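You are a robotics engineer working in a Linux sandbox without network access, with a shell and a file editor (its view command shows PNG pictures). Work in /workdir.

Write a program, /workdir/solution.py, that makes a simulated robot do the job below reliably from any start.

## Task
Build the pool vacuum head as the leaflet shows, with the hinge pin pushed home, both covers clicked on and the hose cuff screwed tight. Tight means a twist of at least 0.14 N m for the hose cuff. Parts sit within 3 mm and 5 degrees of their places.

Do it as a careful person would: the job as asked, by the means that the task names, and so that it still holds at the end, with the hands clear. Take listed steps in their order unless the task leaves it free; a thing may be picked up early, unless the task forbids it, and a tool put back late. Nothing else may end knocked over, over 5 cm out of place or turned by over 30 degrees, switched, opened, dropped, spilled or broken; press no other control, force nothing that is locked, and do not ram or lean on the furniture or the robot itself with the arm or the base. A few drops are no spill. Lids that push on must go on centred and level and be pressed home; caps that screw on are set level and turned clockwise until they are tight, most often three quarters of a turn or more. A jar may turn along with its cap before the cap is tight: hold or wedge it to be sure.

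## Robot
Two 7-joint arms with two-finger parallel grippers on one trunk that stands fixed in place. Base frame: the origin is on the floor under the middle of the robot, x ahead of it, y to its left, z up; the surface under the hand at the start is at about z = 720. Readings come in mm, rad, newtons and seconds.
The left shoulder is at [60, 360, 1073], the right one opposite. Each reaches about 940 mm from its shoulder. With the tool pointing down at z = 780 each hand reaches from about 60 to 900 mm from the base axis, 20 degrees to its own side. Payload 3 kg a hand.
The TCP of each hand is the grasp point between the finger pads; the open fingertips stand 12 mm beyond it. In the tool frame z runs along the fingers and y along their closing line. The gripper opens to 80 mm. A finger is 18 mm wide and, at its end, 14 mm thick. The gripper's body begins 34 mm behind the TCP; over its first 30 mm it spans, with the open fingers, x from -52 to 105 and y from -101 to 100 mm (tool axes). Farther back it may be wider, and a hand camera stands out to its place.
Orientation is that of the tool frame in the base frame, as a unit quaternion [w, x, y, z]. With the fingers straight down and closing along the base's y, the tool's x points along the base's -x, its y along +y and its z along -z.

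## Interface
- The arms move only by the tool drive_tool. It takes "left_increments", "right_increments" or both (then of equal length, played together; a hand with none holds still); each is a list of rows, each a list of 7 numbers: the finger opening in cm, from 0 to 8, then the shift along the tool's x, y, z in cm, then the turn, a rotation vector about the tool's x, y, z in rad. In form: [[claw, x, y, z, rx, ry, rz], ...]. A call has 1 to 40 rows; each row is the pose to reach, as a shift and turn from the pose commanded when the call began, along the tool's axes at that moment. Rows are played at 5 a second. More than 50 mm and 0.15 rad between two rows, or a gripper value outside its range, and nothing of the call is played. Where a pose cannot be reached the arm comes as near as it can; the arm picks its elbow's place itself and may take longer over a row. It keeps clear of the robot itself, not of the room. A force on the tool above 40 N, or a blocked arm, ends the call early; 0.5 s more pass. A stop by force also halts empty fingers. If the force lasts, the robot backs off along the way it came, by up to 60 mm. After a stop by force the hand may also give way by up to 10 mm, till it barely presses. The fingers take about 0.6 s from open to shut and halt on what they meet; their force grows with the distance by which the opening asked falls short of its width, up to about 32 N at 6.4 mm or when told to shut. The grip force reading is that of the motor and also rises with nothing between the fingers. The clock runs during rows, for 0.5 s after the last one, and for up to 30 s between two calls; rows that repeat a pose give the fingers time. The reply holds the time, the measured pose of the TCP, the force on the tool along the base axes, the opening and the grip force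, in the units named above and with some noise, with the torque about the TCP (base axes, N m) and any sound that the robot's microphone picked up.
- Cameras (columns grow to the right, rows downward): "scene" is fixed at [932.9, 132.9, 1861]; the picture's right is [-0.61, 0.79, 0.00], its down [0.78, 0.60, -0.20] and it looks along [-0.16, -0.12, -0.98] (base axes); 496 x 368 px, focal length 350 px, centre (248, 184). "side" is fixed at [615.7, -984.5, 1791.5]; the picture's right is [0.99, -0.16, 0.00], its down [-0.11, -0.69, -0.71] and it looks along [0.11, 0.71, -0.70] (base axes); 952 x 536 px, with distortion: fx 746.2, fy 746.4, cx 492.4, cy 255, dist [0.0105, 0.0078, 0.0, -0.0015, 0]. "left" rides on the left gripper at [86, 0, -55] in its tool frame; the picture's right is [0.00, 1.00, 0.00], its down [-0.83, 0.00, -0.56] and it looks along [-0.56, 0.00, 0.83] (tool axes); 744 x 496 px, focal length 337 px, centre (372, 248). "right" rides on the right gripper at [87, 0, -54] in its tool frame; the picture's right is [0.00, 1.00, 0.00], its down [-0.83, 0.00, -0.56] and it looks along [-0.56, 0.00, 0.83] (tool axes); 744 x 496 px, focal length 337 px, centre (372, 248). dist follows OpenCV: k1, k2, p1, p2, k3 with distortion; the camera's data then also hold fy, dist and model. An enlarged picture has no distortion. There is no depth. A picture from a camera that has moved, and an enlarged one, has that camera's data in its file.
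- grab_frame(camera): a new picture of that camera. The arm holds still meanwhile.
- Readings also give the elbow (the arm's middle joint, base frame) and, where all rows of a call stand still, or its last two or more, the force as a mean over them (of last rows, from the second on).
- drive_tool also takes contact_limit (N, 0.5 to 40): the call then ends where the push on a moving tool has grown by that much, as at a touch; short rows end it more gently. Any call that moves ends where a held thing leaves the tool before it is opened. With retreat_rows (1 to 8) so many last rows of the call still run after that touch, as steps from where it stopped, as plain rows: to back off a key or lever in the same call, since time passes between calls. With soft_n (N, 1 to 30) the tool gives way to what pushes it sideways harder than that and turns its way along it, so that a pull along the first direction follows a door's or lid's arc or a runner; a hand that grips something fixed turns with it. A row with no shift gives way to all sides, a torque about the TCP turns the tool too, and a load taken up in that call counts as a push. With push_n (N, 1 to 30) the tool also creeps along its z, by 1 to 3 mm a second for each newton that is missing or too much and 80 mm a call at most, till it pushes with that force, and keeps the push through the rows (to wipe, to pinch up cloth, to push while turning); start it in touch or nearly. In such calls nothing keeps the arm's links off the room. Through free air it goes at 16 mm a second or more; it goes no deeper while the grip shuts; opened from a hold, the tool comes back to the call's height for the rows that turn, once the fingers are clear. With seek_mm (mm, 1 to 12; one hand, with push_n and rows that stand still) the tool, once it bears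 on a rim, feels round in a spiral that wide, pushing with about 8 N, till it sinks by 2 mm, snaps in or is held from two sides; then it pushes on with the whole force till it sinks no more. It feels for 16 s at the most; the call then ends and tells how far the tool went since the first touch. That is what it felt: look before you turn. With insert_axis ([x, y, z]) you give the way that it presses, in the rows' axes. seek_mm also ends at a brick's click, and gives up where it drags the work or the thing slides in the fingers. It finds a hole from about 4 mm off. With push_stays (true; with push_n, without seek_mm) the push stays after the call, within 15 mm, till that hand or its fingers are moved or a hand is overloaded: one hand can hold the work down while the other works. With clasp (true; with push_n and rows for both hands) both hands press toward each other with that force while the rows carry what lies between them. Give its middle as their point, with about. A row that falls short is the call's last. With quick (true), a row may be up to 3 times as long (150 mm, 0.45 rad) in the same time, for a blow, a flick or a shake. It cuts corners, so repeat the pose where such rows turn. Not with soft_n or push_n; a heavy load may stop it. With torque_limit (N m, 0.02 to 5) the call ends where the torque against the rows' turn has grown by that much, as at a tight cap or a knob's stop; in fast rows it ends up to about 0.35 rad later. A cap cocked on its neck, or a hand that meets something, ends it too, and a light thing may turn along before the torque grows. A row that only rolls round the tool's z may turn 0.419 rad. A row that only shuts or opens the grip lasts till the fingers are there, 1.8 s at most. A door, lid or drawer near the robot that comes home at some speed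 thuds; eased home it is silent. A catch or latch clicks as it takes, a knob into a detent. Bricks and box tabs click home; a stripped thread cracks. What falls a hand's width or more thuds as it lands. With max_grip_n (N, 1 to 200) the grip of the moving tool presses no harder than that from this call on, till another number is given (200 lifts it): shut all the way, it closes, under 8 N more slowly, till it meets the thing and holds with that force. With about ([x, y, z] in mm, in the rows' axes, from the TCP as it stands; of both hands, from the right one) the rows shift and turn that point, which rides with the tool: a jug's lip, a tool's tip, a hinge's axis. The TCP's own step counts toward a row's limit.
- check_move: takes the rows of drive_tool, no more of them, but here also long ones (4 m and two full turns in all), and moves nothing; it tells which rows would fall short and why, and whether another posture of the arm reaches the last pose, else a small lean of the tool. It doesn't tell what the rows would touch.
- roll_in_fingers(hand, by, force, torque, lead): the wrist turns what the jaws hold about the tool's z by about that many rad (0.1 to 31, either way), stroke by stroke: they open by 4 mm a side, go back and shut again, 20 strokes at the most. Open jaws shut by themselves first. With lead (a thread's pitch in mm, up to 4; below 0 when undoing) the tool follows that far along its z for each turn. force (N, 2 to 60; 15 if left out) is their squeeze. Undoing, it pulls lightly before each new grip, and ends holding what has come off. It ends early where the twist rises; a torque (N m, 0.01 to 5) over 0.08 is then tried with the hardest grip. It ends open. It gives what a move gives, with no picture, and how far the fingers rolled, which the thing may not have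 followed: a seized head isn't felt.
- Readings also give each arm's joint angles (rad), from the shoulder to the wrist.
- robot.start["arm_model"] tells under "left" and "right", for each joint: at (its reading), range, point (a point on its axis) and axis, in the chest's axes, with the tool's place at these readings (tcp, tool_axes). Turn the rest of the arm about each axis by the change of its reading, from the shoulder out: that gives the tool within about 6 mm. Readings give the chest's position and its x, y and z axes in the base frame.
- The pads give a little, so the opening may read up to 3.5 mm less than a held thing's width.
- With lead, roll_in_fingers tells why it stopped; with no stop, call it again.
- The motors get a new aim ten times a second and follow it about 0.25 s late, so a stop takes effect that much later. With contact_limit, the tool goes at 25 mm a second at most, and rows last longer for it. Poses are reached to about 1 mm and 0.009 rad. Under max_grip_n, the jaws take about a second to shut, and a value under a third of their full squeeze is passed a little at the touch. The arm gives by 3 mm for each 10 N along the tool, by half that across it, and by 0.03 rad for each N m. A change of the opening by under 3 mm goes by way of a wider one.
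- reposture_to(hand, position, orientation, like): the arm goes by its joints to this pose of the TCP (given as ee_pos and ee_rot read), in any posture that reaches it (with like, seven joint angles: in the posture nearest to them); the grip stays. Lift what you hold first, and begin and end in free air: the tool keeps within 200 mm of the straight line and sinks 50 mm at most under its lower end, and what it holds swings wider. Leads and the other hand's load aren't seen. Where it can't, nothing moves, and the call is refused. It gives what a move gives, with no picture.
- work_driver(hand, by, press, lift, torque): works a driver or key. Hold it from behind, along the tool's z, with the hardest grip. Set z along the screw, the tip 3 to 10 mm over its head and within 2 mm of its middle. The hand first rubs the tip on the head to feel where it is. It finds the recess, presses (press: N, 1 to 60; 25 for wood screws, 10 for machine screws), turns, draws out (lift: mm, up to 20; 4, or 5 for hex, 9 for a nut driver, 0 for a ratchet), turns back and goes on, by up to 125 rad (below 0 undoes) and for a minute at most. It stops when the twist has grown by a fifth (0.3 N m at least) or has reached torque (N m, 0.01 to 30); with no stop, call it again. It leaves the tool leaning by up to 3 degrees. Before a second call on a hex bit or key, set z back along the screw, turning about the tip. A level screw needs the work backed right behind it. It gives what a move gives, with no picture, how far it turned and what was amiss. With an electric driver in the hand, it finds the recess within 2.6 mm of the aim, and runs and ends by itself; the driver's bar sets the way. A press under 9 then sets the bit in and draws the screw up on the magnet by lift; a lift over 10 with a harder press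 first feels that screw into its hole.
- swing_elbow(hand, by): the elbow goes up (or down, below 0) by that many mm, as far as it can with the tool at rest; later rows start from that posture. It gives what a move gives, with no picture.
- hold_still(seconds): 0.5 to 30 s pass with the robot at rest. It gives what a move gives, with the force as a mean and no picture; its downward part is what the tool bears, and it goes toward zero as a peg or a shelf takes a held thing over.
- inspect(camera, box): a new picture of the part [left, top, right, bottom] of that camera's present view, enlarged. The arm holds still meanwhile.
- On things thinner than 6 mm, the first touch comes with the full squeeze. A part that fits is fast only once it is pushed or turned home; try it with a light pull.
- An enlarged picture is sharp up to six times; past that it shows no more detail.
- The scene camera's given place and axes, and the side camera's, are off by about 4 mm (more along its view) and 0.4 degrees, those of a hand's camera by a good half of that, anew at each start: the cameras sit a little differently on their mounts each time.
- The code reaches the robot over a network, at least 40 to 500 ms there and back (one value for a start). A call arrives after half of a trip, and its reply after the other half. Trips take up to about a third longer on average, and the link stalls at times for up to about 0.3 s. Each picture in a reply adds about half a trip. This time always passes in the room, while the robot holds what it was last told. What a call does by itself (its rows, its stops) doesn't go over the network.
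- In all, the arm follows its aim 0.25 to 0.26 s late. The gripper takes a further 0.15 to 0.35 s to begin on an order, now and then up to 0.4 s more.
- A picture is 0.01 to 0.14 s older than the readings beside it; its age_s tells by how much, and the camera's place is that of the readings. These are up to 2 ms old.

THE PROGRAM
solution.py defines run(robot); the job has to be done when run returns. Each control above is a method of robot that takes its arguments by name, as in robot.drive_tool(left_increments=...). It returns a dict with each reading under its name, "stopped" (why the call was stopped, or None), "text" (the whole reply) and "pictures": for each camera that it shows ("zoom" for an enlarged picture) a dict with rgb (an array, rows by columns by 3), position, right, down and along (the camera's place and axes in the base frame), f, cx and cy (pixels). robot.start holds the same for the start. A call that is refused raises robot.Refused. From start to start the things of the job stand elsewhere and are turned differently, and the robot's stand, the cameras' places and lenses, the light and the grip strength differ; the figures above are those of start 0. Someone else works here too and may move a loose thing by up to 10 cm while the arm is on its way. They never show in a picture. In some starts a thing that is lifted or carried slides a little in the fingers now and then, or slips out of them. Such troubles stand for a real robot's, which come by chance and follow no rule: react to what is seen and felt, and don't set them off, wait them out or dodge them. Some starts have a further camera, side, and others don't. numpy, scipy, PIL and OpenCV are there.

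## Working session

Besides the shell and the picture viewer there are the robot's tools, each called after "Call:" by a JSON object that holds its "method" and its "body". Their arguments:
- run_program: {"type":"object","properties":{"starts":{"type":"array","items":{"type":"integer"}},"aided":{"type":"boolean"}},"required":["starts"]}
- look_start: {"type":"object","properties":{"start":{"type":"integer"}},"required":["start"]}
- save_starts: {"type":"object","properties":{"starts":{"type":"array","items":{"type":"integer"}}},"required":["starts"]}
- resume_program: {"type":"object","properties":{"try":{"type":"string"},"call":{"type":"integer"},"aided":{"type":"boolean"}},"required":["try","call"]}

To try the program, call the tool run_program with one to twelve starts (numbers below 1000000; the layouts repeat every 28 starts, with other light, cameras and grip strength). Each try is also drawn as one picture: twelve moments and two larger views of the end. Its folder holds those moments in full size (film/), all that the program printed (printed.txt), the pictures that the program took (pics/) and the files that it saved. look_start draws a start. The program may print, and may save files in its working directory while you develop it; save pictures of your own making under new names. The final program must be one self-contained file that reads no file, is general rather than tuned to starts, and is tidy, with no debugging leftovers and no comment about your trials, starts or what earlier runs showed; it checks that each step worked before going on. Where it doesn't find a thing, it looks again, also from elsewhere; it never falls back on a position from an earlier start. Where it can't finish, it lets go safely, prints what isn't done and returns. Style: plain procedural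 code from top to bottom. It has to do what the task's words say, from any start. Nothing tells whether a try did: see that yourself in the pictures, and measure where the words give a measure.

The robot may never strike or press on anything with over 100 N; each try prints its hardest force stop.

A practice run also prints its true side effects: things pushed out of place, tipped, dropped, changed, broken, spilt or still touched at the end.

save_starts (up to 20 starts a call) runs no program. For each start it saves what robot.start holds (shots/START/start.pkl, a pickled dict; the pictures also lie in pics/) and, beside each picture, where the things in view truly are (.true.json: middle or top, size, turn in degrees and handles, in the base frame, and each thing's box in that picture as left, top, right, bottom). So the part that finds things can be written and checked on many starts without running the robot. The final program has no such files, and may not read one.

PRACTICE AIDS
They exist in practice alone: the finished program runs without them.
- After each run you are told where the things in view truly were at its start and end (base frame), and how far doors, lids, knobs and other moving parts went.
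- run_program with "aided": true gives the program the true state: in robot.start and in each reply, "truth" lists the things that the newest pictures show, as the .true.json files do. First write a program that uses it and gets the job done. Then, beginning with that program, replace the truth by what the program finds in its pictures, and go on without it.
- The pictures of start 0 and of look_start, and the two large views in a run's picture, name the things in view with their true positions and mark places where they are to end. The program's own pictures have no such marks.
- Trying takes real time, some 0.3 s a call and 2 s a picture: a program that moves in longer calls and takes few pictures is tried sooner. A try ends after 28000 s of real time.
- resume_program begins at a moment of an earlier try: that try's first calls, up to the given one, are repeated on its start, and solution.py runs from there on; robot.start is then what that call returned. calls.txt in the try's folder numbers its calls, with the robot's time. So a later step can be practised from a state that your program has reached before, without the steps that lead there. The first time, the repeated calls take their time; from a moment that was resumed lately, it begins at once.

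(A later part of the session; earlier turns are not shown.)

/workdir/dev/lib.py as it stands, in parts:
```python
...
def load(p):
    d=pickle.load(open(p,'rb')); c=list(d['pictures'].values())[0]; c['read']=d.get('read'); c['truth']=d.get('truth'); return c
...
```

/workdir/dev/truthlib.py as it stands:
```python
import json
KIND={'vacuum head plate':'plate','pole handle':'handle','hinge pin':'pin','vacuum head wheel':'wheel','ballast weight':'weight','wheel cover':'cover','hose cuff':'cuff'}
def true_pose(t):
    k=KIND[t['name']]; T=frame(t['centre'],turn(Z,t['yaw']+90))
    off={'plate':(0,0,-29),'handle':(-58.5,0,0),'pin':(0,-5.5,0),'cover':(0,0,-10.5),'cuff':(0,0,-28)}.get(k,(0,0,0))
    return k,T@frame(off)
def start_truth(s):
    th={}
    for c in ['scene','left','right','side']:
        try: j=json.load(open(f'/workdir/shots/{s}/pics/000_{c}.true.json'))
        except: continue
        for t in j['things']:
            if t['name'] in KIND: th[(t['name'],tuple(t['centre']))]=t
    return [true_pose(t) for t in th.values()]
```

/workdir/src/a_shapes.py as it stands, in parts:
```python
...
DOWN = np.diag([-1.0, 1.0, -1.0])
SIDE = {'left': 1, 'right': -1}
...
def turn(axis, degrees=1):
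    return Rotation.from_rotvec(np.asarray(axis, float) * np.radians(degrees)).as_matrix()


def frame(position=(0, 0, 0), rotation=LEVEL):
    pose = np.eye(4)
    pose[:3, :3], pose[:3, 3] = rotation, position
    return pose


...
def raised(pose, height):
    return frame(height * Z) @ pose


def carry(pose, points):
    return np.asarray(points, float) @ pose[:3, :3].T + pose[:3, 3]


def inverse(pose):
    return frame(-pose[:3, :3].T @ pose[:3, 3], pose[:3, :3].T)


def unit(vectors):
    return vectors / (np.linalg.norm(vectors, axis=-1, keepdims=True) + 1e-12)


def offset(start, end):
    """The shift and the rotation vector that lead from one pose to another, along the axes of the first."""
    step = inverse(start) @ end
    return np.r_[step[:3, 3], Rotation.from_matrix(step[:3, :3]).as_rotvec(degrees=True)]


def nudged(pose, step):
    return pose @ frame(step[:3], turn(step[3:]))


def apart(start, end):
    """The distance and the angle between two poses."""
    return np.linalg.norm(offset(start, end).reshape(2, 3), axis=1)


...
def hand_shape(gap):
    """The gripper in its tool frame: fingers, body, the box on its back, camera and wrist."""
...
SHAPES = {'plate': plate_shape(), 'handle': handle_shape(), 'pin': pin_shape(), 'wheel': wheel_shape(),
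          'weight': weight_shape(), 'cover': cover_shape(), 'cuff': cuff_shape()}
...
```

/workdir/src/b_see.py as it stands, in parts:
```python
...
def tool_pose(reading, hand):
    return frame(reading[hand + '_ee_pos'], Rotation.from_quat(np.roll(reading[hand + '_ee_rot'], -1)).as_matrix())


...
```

View /workdir/start0/pics/000_side.png

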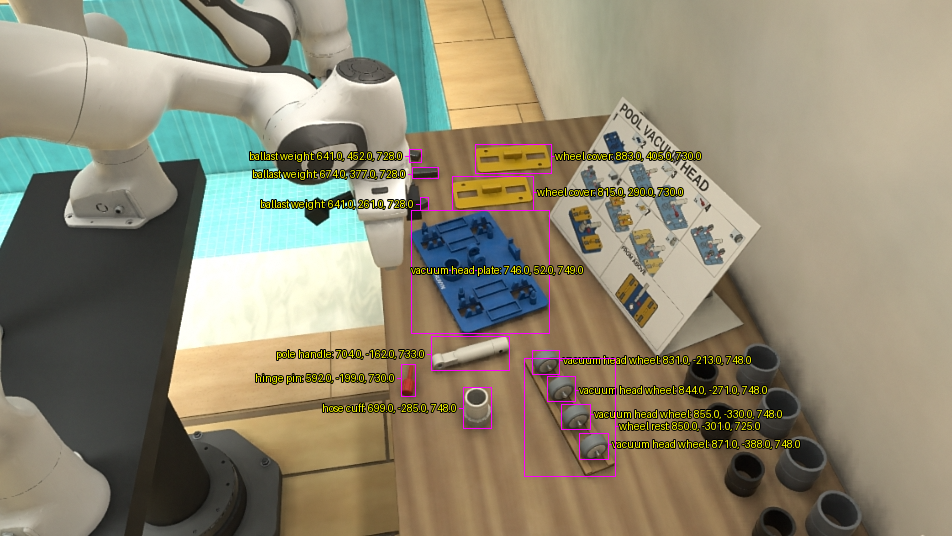

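View /workdir/start0/pics/000_right.png

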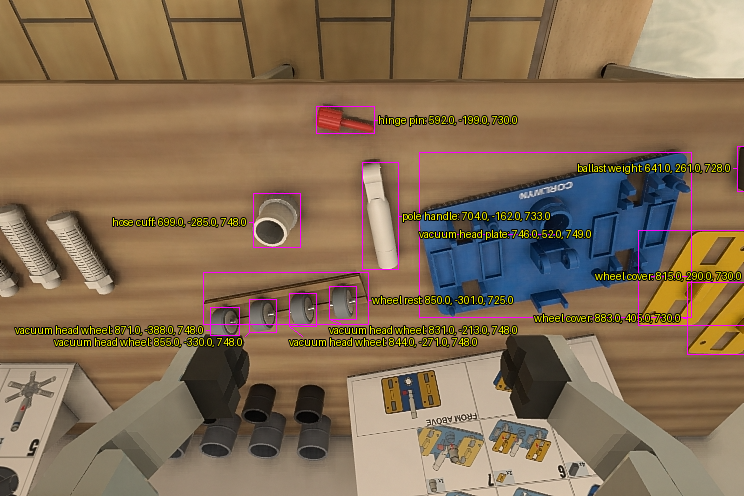

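```bash
cd /workdir && cat > src/c_move.py <<'EOF'


# ---------------------------------------------------------------- Moving

ROW_UNITS = np.array([0.1, 0.1, 0.1, *np.radians([1, 1, 1])])
CLEAR_HEIGHT = 75


def from_shoulder(job, hand, points):
    return points - job['chest'] - (60, 360 * SIDE[hand], 0)


def wrist_roll(job, hand, poses):
    """The tool's heading, and how far that is from the middle of the wrist's range."""
    way = from_shoulder(job, hand, poses[..., :3, 3])
    heading = np.degrees(np.arctan2(-poses[..., 1, 0] - poses[..., 0, 1], poses[..., 1, 1] - poses[..., 0, 0]))
    middle = np.degrees(np.arctan2(way[..., 1], way[..., 0])) - 45 * SIDE[hand]
    roll = (heading - middle + 180) % 360 - 180
    return middle + roll, roll


def glide(job, hand, start, end, step=40):
    """The poses on a straight way from start to end, turning the way round that the wrist can."""
    ends = []
    for pose in (start, end):
        heading = wrist_roll(job, hand, pose)[0]
        lean = Rotation.from_matrix(pose[:3, :3] @ DOWN @ turn(Z, -heading)).as_rotvec(degrees=True)
        ends.append(np.r_[pose[:3, 3], lean, heading])
    change = ends[1] - ends[0]
    count = int(max(np.linalg.norm(change[:3]) / step, (np.linalg.norm(change[3:6]) + abs(change[6])) / 7)) + 1
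    return [frame(at[:3], turn(at[3:6]) @ turn(Z, at[6]) @ DOWN) for at in np.linspace(*ends, count + 1)[1:]]


def rows_for(job, hand, poses):
    rows = [[job['gap'][hand] / 10, *(offset(job['aim'][hand], pose) * ROW_UNITS)] for pose in poses]
    return {hand + '_increments': np.round(rows, 5).tolist()}


def drive(job, hand, poses, **options):
    """Plays the poses, and keeps track of the pose that the arm aims at. Tells whether it got to the end."""
    for first in range(0, len(poses), 24):
        some = poses[first:first + 24]
        job['reading'] = job['robot'].drive_tool(**rows_for(job, hand, some), **options)
        missed = offset(some[-1], tool_pose(job['reading'], hand))
        settled = first + 24 >= len(poses)
        stopped = job['reading']['stopped']
        trust = 1 if stopped or 'push_n' in options or np.linalg.norm(missed[:3]) > 2.5 and settled else 0.5
        job['aim'][hand] = nudged(some[-1], trust * missed)
        if stopped:
            return False
    return True


def move(job, hand, goal, step=40, **options):
    return drive(job, hand, glide(job, hand, job['aim'][hand], goal, step) + [goal] * 2, **options)


def lowest_point(job, hand, pose):
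    """The height of the lowest point of the hand and what it holds."""
    corners = [hand_shape(80)['corners']]
    corners += [carry(thing['place'], SHAPES[thing['kind']]['corners']) for thing in job['things'] if thing['on'] == hand]
    return carry(pose, np.vstack(corners))[:, 2].min()


def way_over(job, hand, start, goal):
    """The poses that lead up, over everything on the table, and down to the goal."""
    high = [raised(pose, max(0, job['table'] + CLEAR_HEIGHT - lowest_point(job, hand, pose)))
            for pose in [start, *glide(job, hand, start, goal, 35)]]
    corners = [start, *high, goal]
    return [pose for a, b in zip(corners, corners[1:]) if apart(a, b).max() > 0.01
            for pose in glide(job, hand, a, b, 45)] + [goal] * 2


def travel(job, hand, goal):
    return drive(job, hand, way_over(job, hand, job['aim'][hand], goal))


def park(job, hand):
    return travel(job, hand, frame((450, 420 * SIDE[hand], job['table'] + 280), DOWN))


def view_of(job, hand, target, distance, heading=0, pitch=0):
    """The tool pose from which the camera sees the target, a little above the picture's middle."""
    rotation, mount = turn(Z, heading) @ turn(Y, -pitch) @ DOWN, job['mount'][hand]
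    return frame(target - rotation @ carry(mount, distance * unit(np.array([0, -0.15, 1]))), rotation)


def begin(robot):
    start = robot.start
    job = {'robot': robot, 'reading': start, 'chest': np.array(start['chest position']), 'table': 720.0,
           'things': [], 'wood': {}, 'mount': {}, 'aim': {}, 'gap': {}}
    for hand in SIDE:
        shot = start['pictures'][hand]
        axes = Rotation.from_matrix(np.c_[shot['right'], shot['down'], shot['along']]).as_matrix()
        job['aim'][hand], job['gap'][hand] = tool_pose(start, hand), 80
        job['mount'][hand] = inverse(job['aim'][hand]) @ frame(shot['position'], axes)
    return job
EOF
cat > dev/collect1.py <<'EOF'

import pickle
def run(robot):
    job = begin(robot)
    out = {'start': {k: v for k, v in robot.start.items()}, 'shots': []}
    for hand in SIDE:
        job['gap'][hand] = 10
        ok = travel(job, hand, frame((640, 260 * SIDE[hand], 1010), DOWN))
        r = robot.grab_frame(camera=hand)
        print(hand, ok, offset(frame((640, 260 * SIDE[hand], 1010), DOWN), tool_pose(job['reading'], hand)).round(2), job['reading']['time_s'], list(r.keys()))
        out['shots'].append((hand, r['pictures'][hand], {k: v for k, v in job['reading'].items() if k != 'pictures'}, r.get('truth')))
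    print(list(job['reading'].keys()), job['reading'].get('pictures', {}).keys())
    pickle.dump(out, open('survey.pkl', 'wb'))
EOF
cat src/a_shapes.py src/b_see.py src/c_move.py dev/collect1.py > solution.py && python -c "
import pickle
st=pickle.load(open('shots/3/start.pkl','rb'))
print(st['pictures']['left']['down'].tolist(), st['pictures']['left']['along'].tolist())"
```

```text
[0.8265, 0.0005, 0.5629] [0.5629, -0.0009, -0.8265]
```

Call:
{"method": "run_program", "body": {"starts": [0,1], "aided": true}}

```text
start 0: the program ran to its end; ended at 4 s after 4 calls; force stops 0; side effects: none; picture: runs/015_start0/film.png
truly, at the start (base frame, mm): vacuum head plate middle [746.0, 52.0, 749.0], turned -75.0 degrees; pole handle middle [704.0, -162.0, 733.0], turned -80.0 degrees; hinge pin middle [592.0, -199.0, 730.0], turned -103.0 degrees; vacuum head wheel middle [831.0, -213.0, 748.0], turned -77.0 degrees; ballast weight middle [641.0, 452.0, 728.0], turned -118.0 degrees; vacuum head wheel middle [844.0, -271.0, 748.0], turned -77.0 degrees; ballast weight middle [674.0, 377.0, 728.0], turned -92.0 degrees; vacuum head wheel middle [855.0, -330.0, 748.0], turned -77.0 degrees; ballast weight middle [618.0, 330.0, 728.0], turned -69.0 degrees; vacuum head wheel middle [871.0, -388.0, 748.0], turned -77.0 degrees; ballast weight middle [641.0, 261.0, 728.0], turned -62.0 degrees; wheel cover middle [883.0, 405.0, 730.0], turned -93.0 degrees; wheel cover middle [815.0, 290.0, 730.0], turned -90.0 degrees; hose cuff middle [699.0, -285.0, 748.0], turned -81.0 degrees; wheel rest middle [850.0, -301.0, 725.0], turned -77.0 degrees
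truly, at the end (base frame, mm): vacuum head plate middle [746.0, 52.0, 749.0], turned -75.0 degrees; pole handle middle [704.0, -162.0, 733.0], turned -80.0 degrees; hinge pin middle [592.0, -199.0, 730.0], turned -103.0 degrees; vacuum head wheel middle [831.0, -213.0, 748.0], turned -77.0 degrees; ballast weight middle [641.0, 452.0, 728.0], turned -118.0 degrees; vacuum head wheel middle [844.0, -271.0, 748.0], turned -77.0 degrees; ballast weight middle [674.0, 377.0, 728.0], turned -92.0 degrees; vacuum head wheel middle [855.0, -330.0, 748.0], turned -77.0 degrees; ballast weight middle [618.0, 330.0, 728.0], turned -69.0 degrees; vacuum head wheel middle [871.0, -388.0, 748.0], turned -77.0 degrees; ballast weight middle [641.0, 261.0, 728.0], turned -62.0 degrees; wheel cover middle [883.0, 405.0, 730.0], turned -93.0 degrees; wheel cover middle [815.0, 290.0, 730.0], turned -90.0 degrees; hose cuff middle [699.0, -285.0, 748.0], turned -81.0 degrees; wheel rest middle [850.0, -301.0, 725.0], turned -77.0 degrees; slotted lateral middle [761.0, -552.0, 734.0], turned -87.0 degrees
left True [ 0.7  -0.3  -0.9   0.    0.11  0.11] 1.8 ['stopped', 'text', 'taken', 'truth', 'pictures']
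right True [ 0.1   0.5  -0.4  -0.11  0.11 -0.23] 4.0 ['stopped', 'text', 'taken', 'truth', 'pictures']
['stopped', 'text', 'time_s', 'left_ee_pos', 'left_ee_rot', 'left_force', 'left_mean force', 'left_wrist_torque', 'left_finger_gap', 'left_gripper_force', 'left_joint angles', 'left_elbow', 'right_ee_pos', 'right_ee_rot', 'right_force', 'right_mean force', 'right_wrist_torque', 'right_finger_gap', 'right_gripper_force', 'right_joint angles', 'right_elbow', "right joints allow a turn about the tool's z of", 'chest position', 'chest axes', 'truth', 'pictures'] dict_keys([])

start 1: the program ran to its end; ended at 4 s after 4 calls; force stops 0; side effects: none; picture: runs/015_start1/film.png
truly, at the start (base frame, mm): vacuum head plate middle [749.0, 59.0, 749.0], turned -77.0 degrees; pole handle middle [667.0, -205.0, 733.0], turned -83.0 degrees; hinge pin middle [626.0, -296.0, 730.0], turned -73.0 degrees; vacuum head wheel middle [894.0, -220.0, 748.0], turned -107.0 degrees; ballast weight middle [709.0, 498.0, 728.0], turned -94.0 degrees; vacuum head wheel middle [876.0, -277.0, 748.0], turned -107.0 degrees; ballast weight middle [618.0, 398.0, 728.0], turned -113.0 degrees; vacuum head wheel middle [856.0, -334.0, 748.0], turned -107.0 degrees; ballast weight middle [676.0, 321.0, 728.0], turned -58.0 degrees; vacuum head wheel middle [841.0, -392.0, 748.0], turned -107.0 degrees; ballast weight middle [679.0, 259.0, 728.0], turned -90.0 degrees; wheel cover middle [926.0, 435.0, 730.0], turned -116.0 degrees; wheel cover middle [834.0, 290.0, 730.0], turned -90.0 degrees; hose cuff middle [739.0, -290.0, 748.0], turned -93.0 degrees; wheel rest middle [866.0, -305.0, 725.0], turned -107.0 degrees
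truly, at the end (base frame, mm): vacuum head plate middle [749.0, 59.0, 749.0], turned -77.0 degrees; pole handle middle [667.0, -205.0, 733.0], turned -83.0 degrees; hinge pin middle [626.0, -296.0, 730.0], turned -73.0 degrees; vacuum head wheel middle [894.0, -220.0, 748.0], turned -107.0 degrees; ballast weight middle [709.0, 498.0, 728.0], turned -94.0 degrees; vacuum head wheel middle [876.0, -277.0, 748.0], turned -107.0 degrees; ballast weight middle [618.0, 398.0, 728.0], turned -113.0 degrees; vacuum head wheel middle [856.0, -334.0, 748.0], turned -107.0 degrees; ballast weight middle [676.0, 321.0, 728.0], turned -58.0 degrees; vacuum head wheel middle [841.0, -392.0, 748.0], turned -107.0 degrees; ballast weight middle [679.0, 259.0, 728.0], turned -90.0 degrees; wheel cover middle [926.0, 435.0, 730.0], turned -116.0 degrees; wheel cover middle [834.0, 290.0, 730.0], turned -90.0 degrees; hose cuff middle [739.0, -290.0, 748.0], turned -93.0 degrees; wheel rest middle [866.0, -305.0, 725.0], turned -107.0 degrees; slotted lateral middle [761.0, -552.0, 734.0], turned -87.0 degrees
left True [-2.   1.   0.2  0.   0.   0. ] 1.4 ['stopped', 'text', 'taken', 'truth', 'pictures']
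right True [-1.3  -2.    2.    0.    0.11 -0.11] 3.3 ['stopped', 'text', 'taken', 'truth', 'pictures']
['stopped', 'text', 'time_s', 'left_ee_pos', 'left_ee_rot', 'left_force', 'left_mean force', 'left_wrist_torque', 'left_finger_gap', 'left_gripper_force', 'left_joint angles', 'left_elbow', 'right_ee_pos', 'right_ee_rot', 'right_force', 'right_mean force', 'right_wrist_torque', 'right_finger_gap', 'right_gripper_force', 'right_joint angles', 'right_elbow', "right joints allow a turn about the tool's z of", 'chest position', 'chest axes', 'truth', 'pictures'] dict_keys([])
```

```bash
cd /workdir && cat > dev/env.py <<'EOF'
import pickle,time,json,sys,glob,os
from PIL import Image
SRC=''.join(open(f).read() for f in sorted(glob.glob('/workdir/src/[a-y]_*.py')))
exec(compile(SRC,'/tmp/all_src.py','exec')); open('/tmp/all_src.py','w').write(SRC)
exec(open('/workdir/dev/truthlib.py').read())
np.set_printoptions(suppress=True,precision=2,linewidth=200)
def given(shot): return frame(shot['position'],Rotation.from_matrix(np.c_[shot['right'],shot['down'],shot['along']]).as_matrix())
EOF
cat > /tmp/t.py <<'EOF'
exec(open('/workdir/dev/env.py').read())
for s in (0,1):
    d=pickle.load(open(f'runs/015_start{s}/survey.pkl','rb'))
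    for hand,shot,read,truth in d['shots']:
        m0=inverse(tool_pose(d['start'],hand))@given(d['start']['pictures'][hand])
        m1=inverse(tool_pose(read,hand))@given(shot)
        print(s,hand,m0[:3,3],offset(m0,m1),shot['f'],shot['cx'],shot['cy'],shot['age_s'])
    print(read["right joints allow a turn about the tool's z of"], read['right_mean force'])
    print(read['text'])
import glob
for f in sorted(glob.glob('runs/008_start3/w*.pkl')+glob.glob('runs/009_start3/*.pkl'))[:20]:
    d=pickle.load(open(f,'rb')); 
    for hand,shot in d['pictures'].items():
        if hand in SIDE:
            m=inverse(tool_pose(d['read'],hand))@given(shot); print(f,hand,m[:3,3],Rotation.from_matrix(m[:3,:3]).as_rotvec(degrees=True))
EOF
python /tmp/t.py
```

```text
0 left [ 85.1  -1.1 -54.8] [-0.07  0.09  0.03 -0.06  0.07 -0.03] 336.9 372.0 248.0 0.021
0 right [ 87.3   0.7 -54.2] [-0.34  0.15 -0.05  0.04 -0.04  0.02] 336.9 372.0 248.0 0.015
[1.92, -3.84] [0.24, -0.27, -0.4]
time_s: 4.0
left_ee_pos: [639.1, 259.9, 1010.9]
left_ee_rot: [0.0, 0.0, 1.0, 0.0]
left_force: [-0.6, -0.1, -0.7]
left_mean force: [0.26, -0.02, -0.33]
left_wrist_torque: [0.01, -0.02, 0.04]
left_finger_gap: 10.0
left_gripper_force: 0.0
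left_joint angles: [0.101, 0.18, 0.073, 2.0, -0.016, 0.963, 0.182]
left_elbow: [194.2, 338.7, 1369.9]
right_ee_pos: [639.9, -259.5, 1010.4]
right_ee_rot: [-0.001, -0.002, 1.0, 0.001]
right_force: [0.5, -0.4, 0.5]
right_mean force: [0.24, -0.27, -0.4]
right_wrist_torque: [0.01, 0.04, -0.01]
right_finger_gap: 10.2
right_gripper_force: 0.1
right_joint angles: [0.159, 0.183, 0.012, 1.995, 0.0, 0.965, 0.168]
right_elbow: [194.7, -336.5, 1369.5]
right joints allow a turn about the tool's z of: [1.92, -3.84]
chest position: [-0.1, -0.2, 1073.1]
chest axes: [[1.0, 0.0, 0.0], [0.0, 1.0, 0.0], [0.0, 0.0, 1.0]]
1 left [ 85.4   0.8 -55.1] [ 0.2  -0.44 -0.06 -0.05 -0.   -0.05] 336.9 372.0 248.0 0.018
1 right [ 85.8  -0.5 -55.1] [ 0.27 -0.02 -0.53  0.02 -0.02 -0.02] 336.9 372.0 248.0 0.041
[1.92, -3.84] [0.23, -0.14, -0.39]
time_s: 3.3
left_ee_pos: [642.5, 260.6, 1009.5]
left_ee_rot: [0.001, 0.0, 1.0, 0.0]
left_force: [-0.1, 0.9, 0.4]
left_mean force: [0.28, 0.08, -0.13]
left_wrist_torque: [0.03, 0.02, -0.03]
left_finger_gap: 9.2
left_gripper_force: 0.0
left_joint angles: [0.112, 0.188, 0.059, 1.99, -0.014, 0.962, 0.178]
left_elbow: [197.9, 338.7, 1369.9]
right_ee_pos: [641.3, -262.0, 1008.0]
right_ee_rot: [-0.001, -0.001, 1.0, 0.0]
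right_force: [-0.2, 0.0, -0.4]
right_mean force: [0.23, -0.14, -0.39]
right_wrist_torque: [0.03, 0.01, 0.0]
right_finger_gap: 10.1
right_gripper_force: 0.0
right_joint angles: [0.138, 0.187, 0.031, 1.995, -0.007, 0.962, 0.169]
right_elbow: [196.8, -336.9, 1365.4]
right joints allow a turn about the tool's z of: [1.92, -3.84]
chest position: [0.0, -0.1, 1073.1]
chest axes: [[1.0, 0.0, 0.0], [0.0, 1.0, 0.0], [0.0, 0.0, 1.0]]
runs/008_start3/w-55-100.pkl right [ 85.86   0.39 -55.02] [-26.83 -26.88  87.06]
runs/008_start3/w-55100.pkl right [ 85.77   0.31 -55.09] [-26.8  -26.81  87.04]
runs/008_start3/w55-100.pkl right [ 85.67   0.14 -55.41] [-26.79 -26.91  87.  ]
runs/008_start3/w55100.pkl right [ 85.63   0.36 -55.55] [-26.77 -26.81  87.14]
runs/009_start3/b-131.pkl left [ 84.71  -0.68 -54.93] [-26.74 -26.87  87.06]
runs/009_start3/b-69.pkl left [ 84.9   1.2 -54.8] [-26.94 -26.74  87.1 ]
runs/009_start3/b131.pkl left [ 84.51  -0.85 -54.83] [-26.77 -26.96  87.04]
runs/009_start3/b69.pkl left [ 84.52  -0.76 -54.76] [-26.8  -26.93  87.07]
runs/009_start3/k-100.pkl left [ 84.4   -0.58 -55.02] [-26.66 -26.81  87.01]
runs/009_start3/k100.pkl left [ 84.54  -1.3  -54.54] [-26.91 -26.85  86.96]
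runs/009_start3/kk-100.pkl left [ 84.29  -0.79 -54.78] [-26.83 -26.89  87.02]
runs/009_start3/kk100.pkl left [ 84.15  -0.54 -54.95] [-26.74 -26.92  86.99]
```

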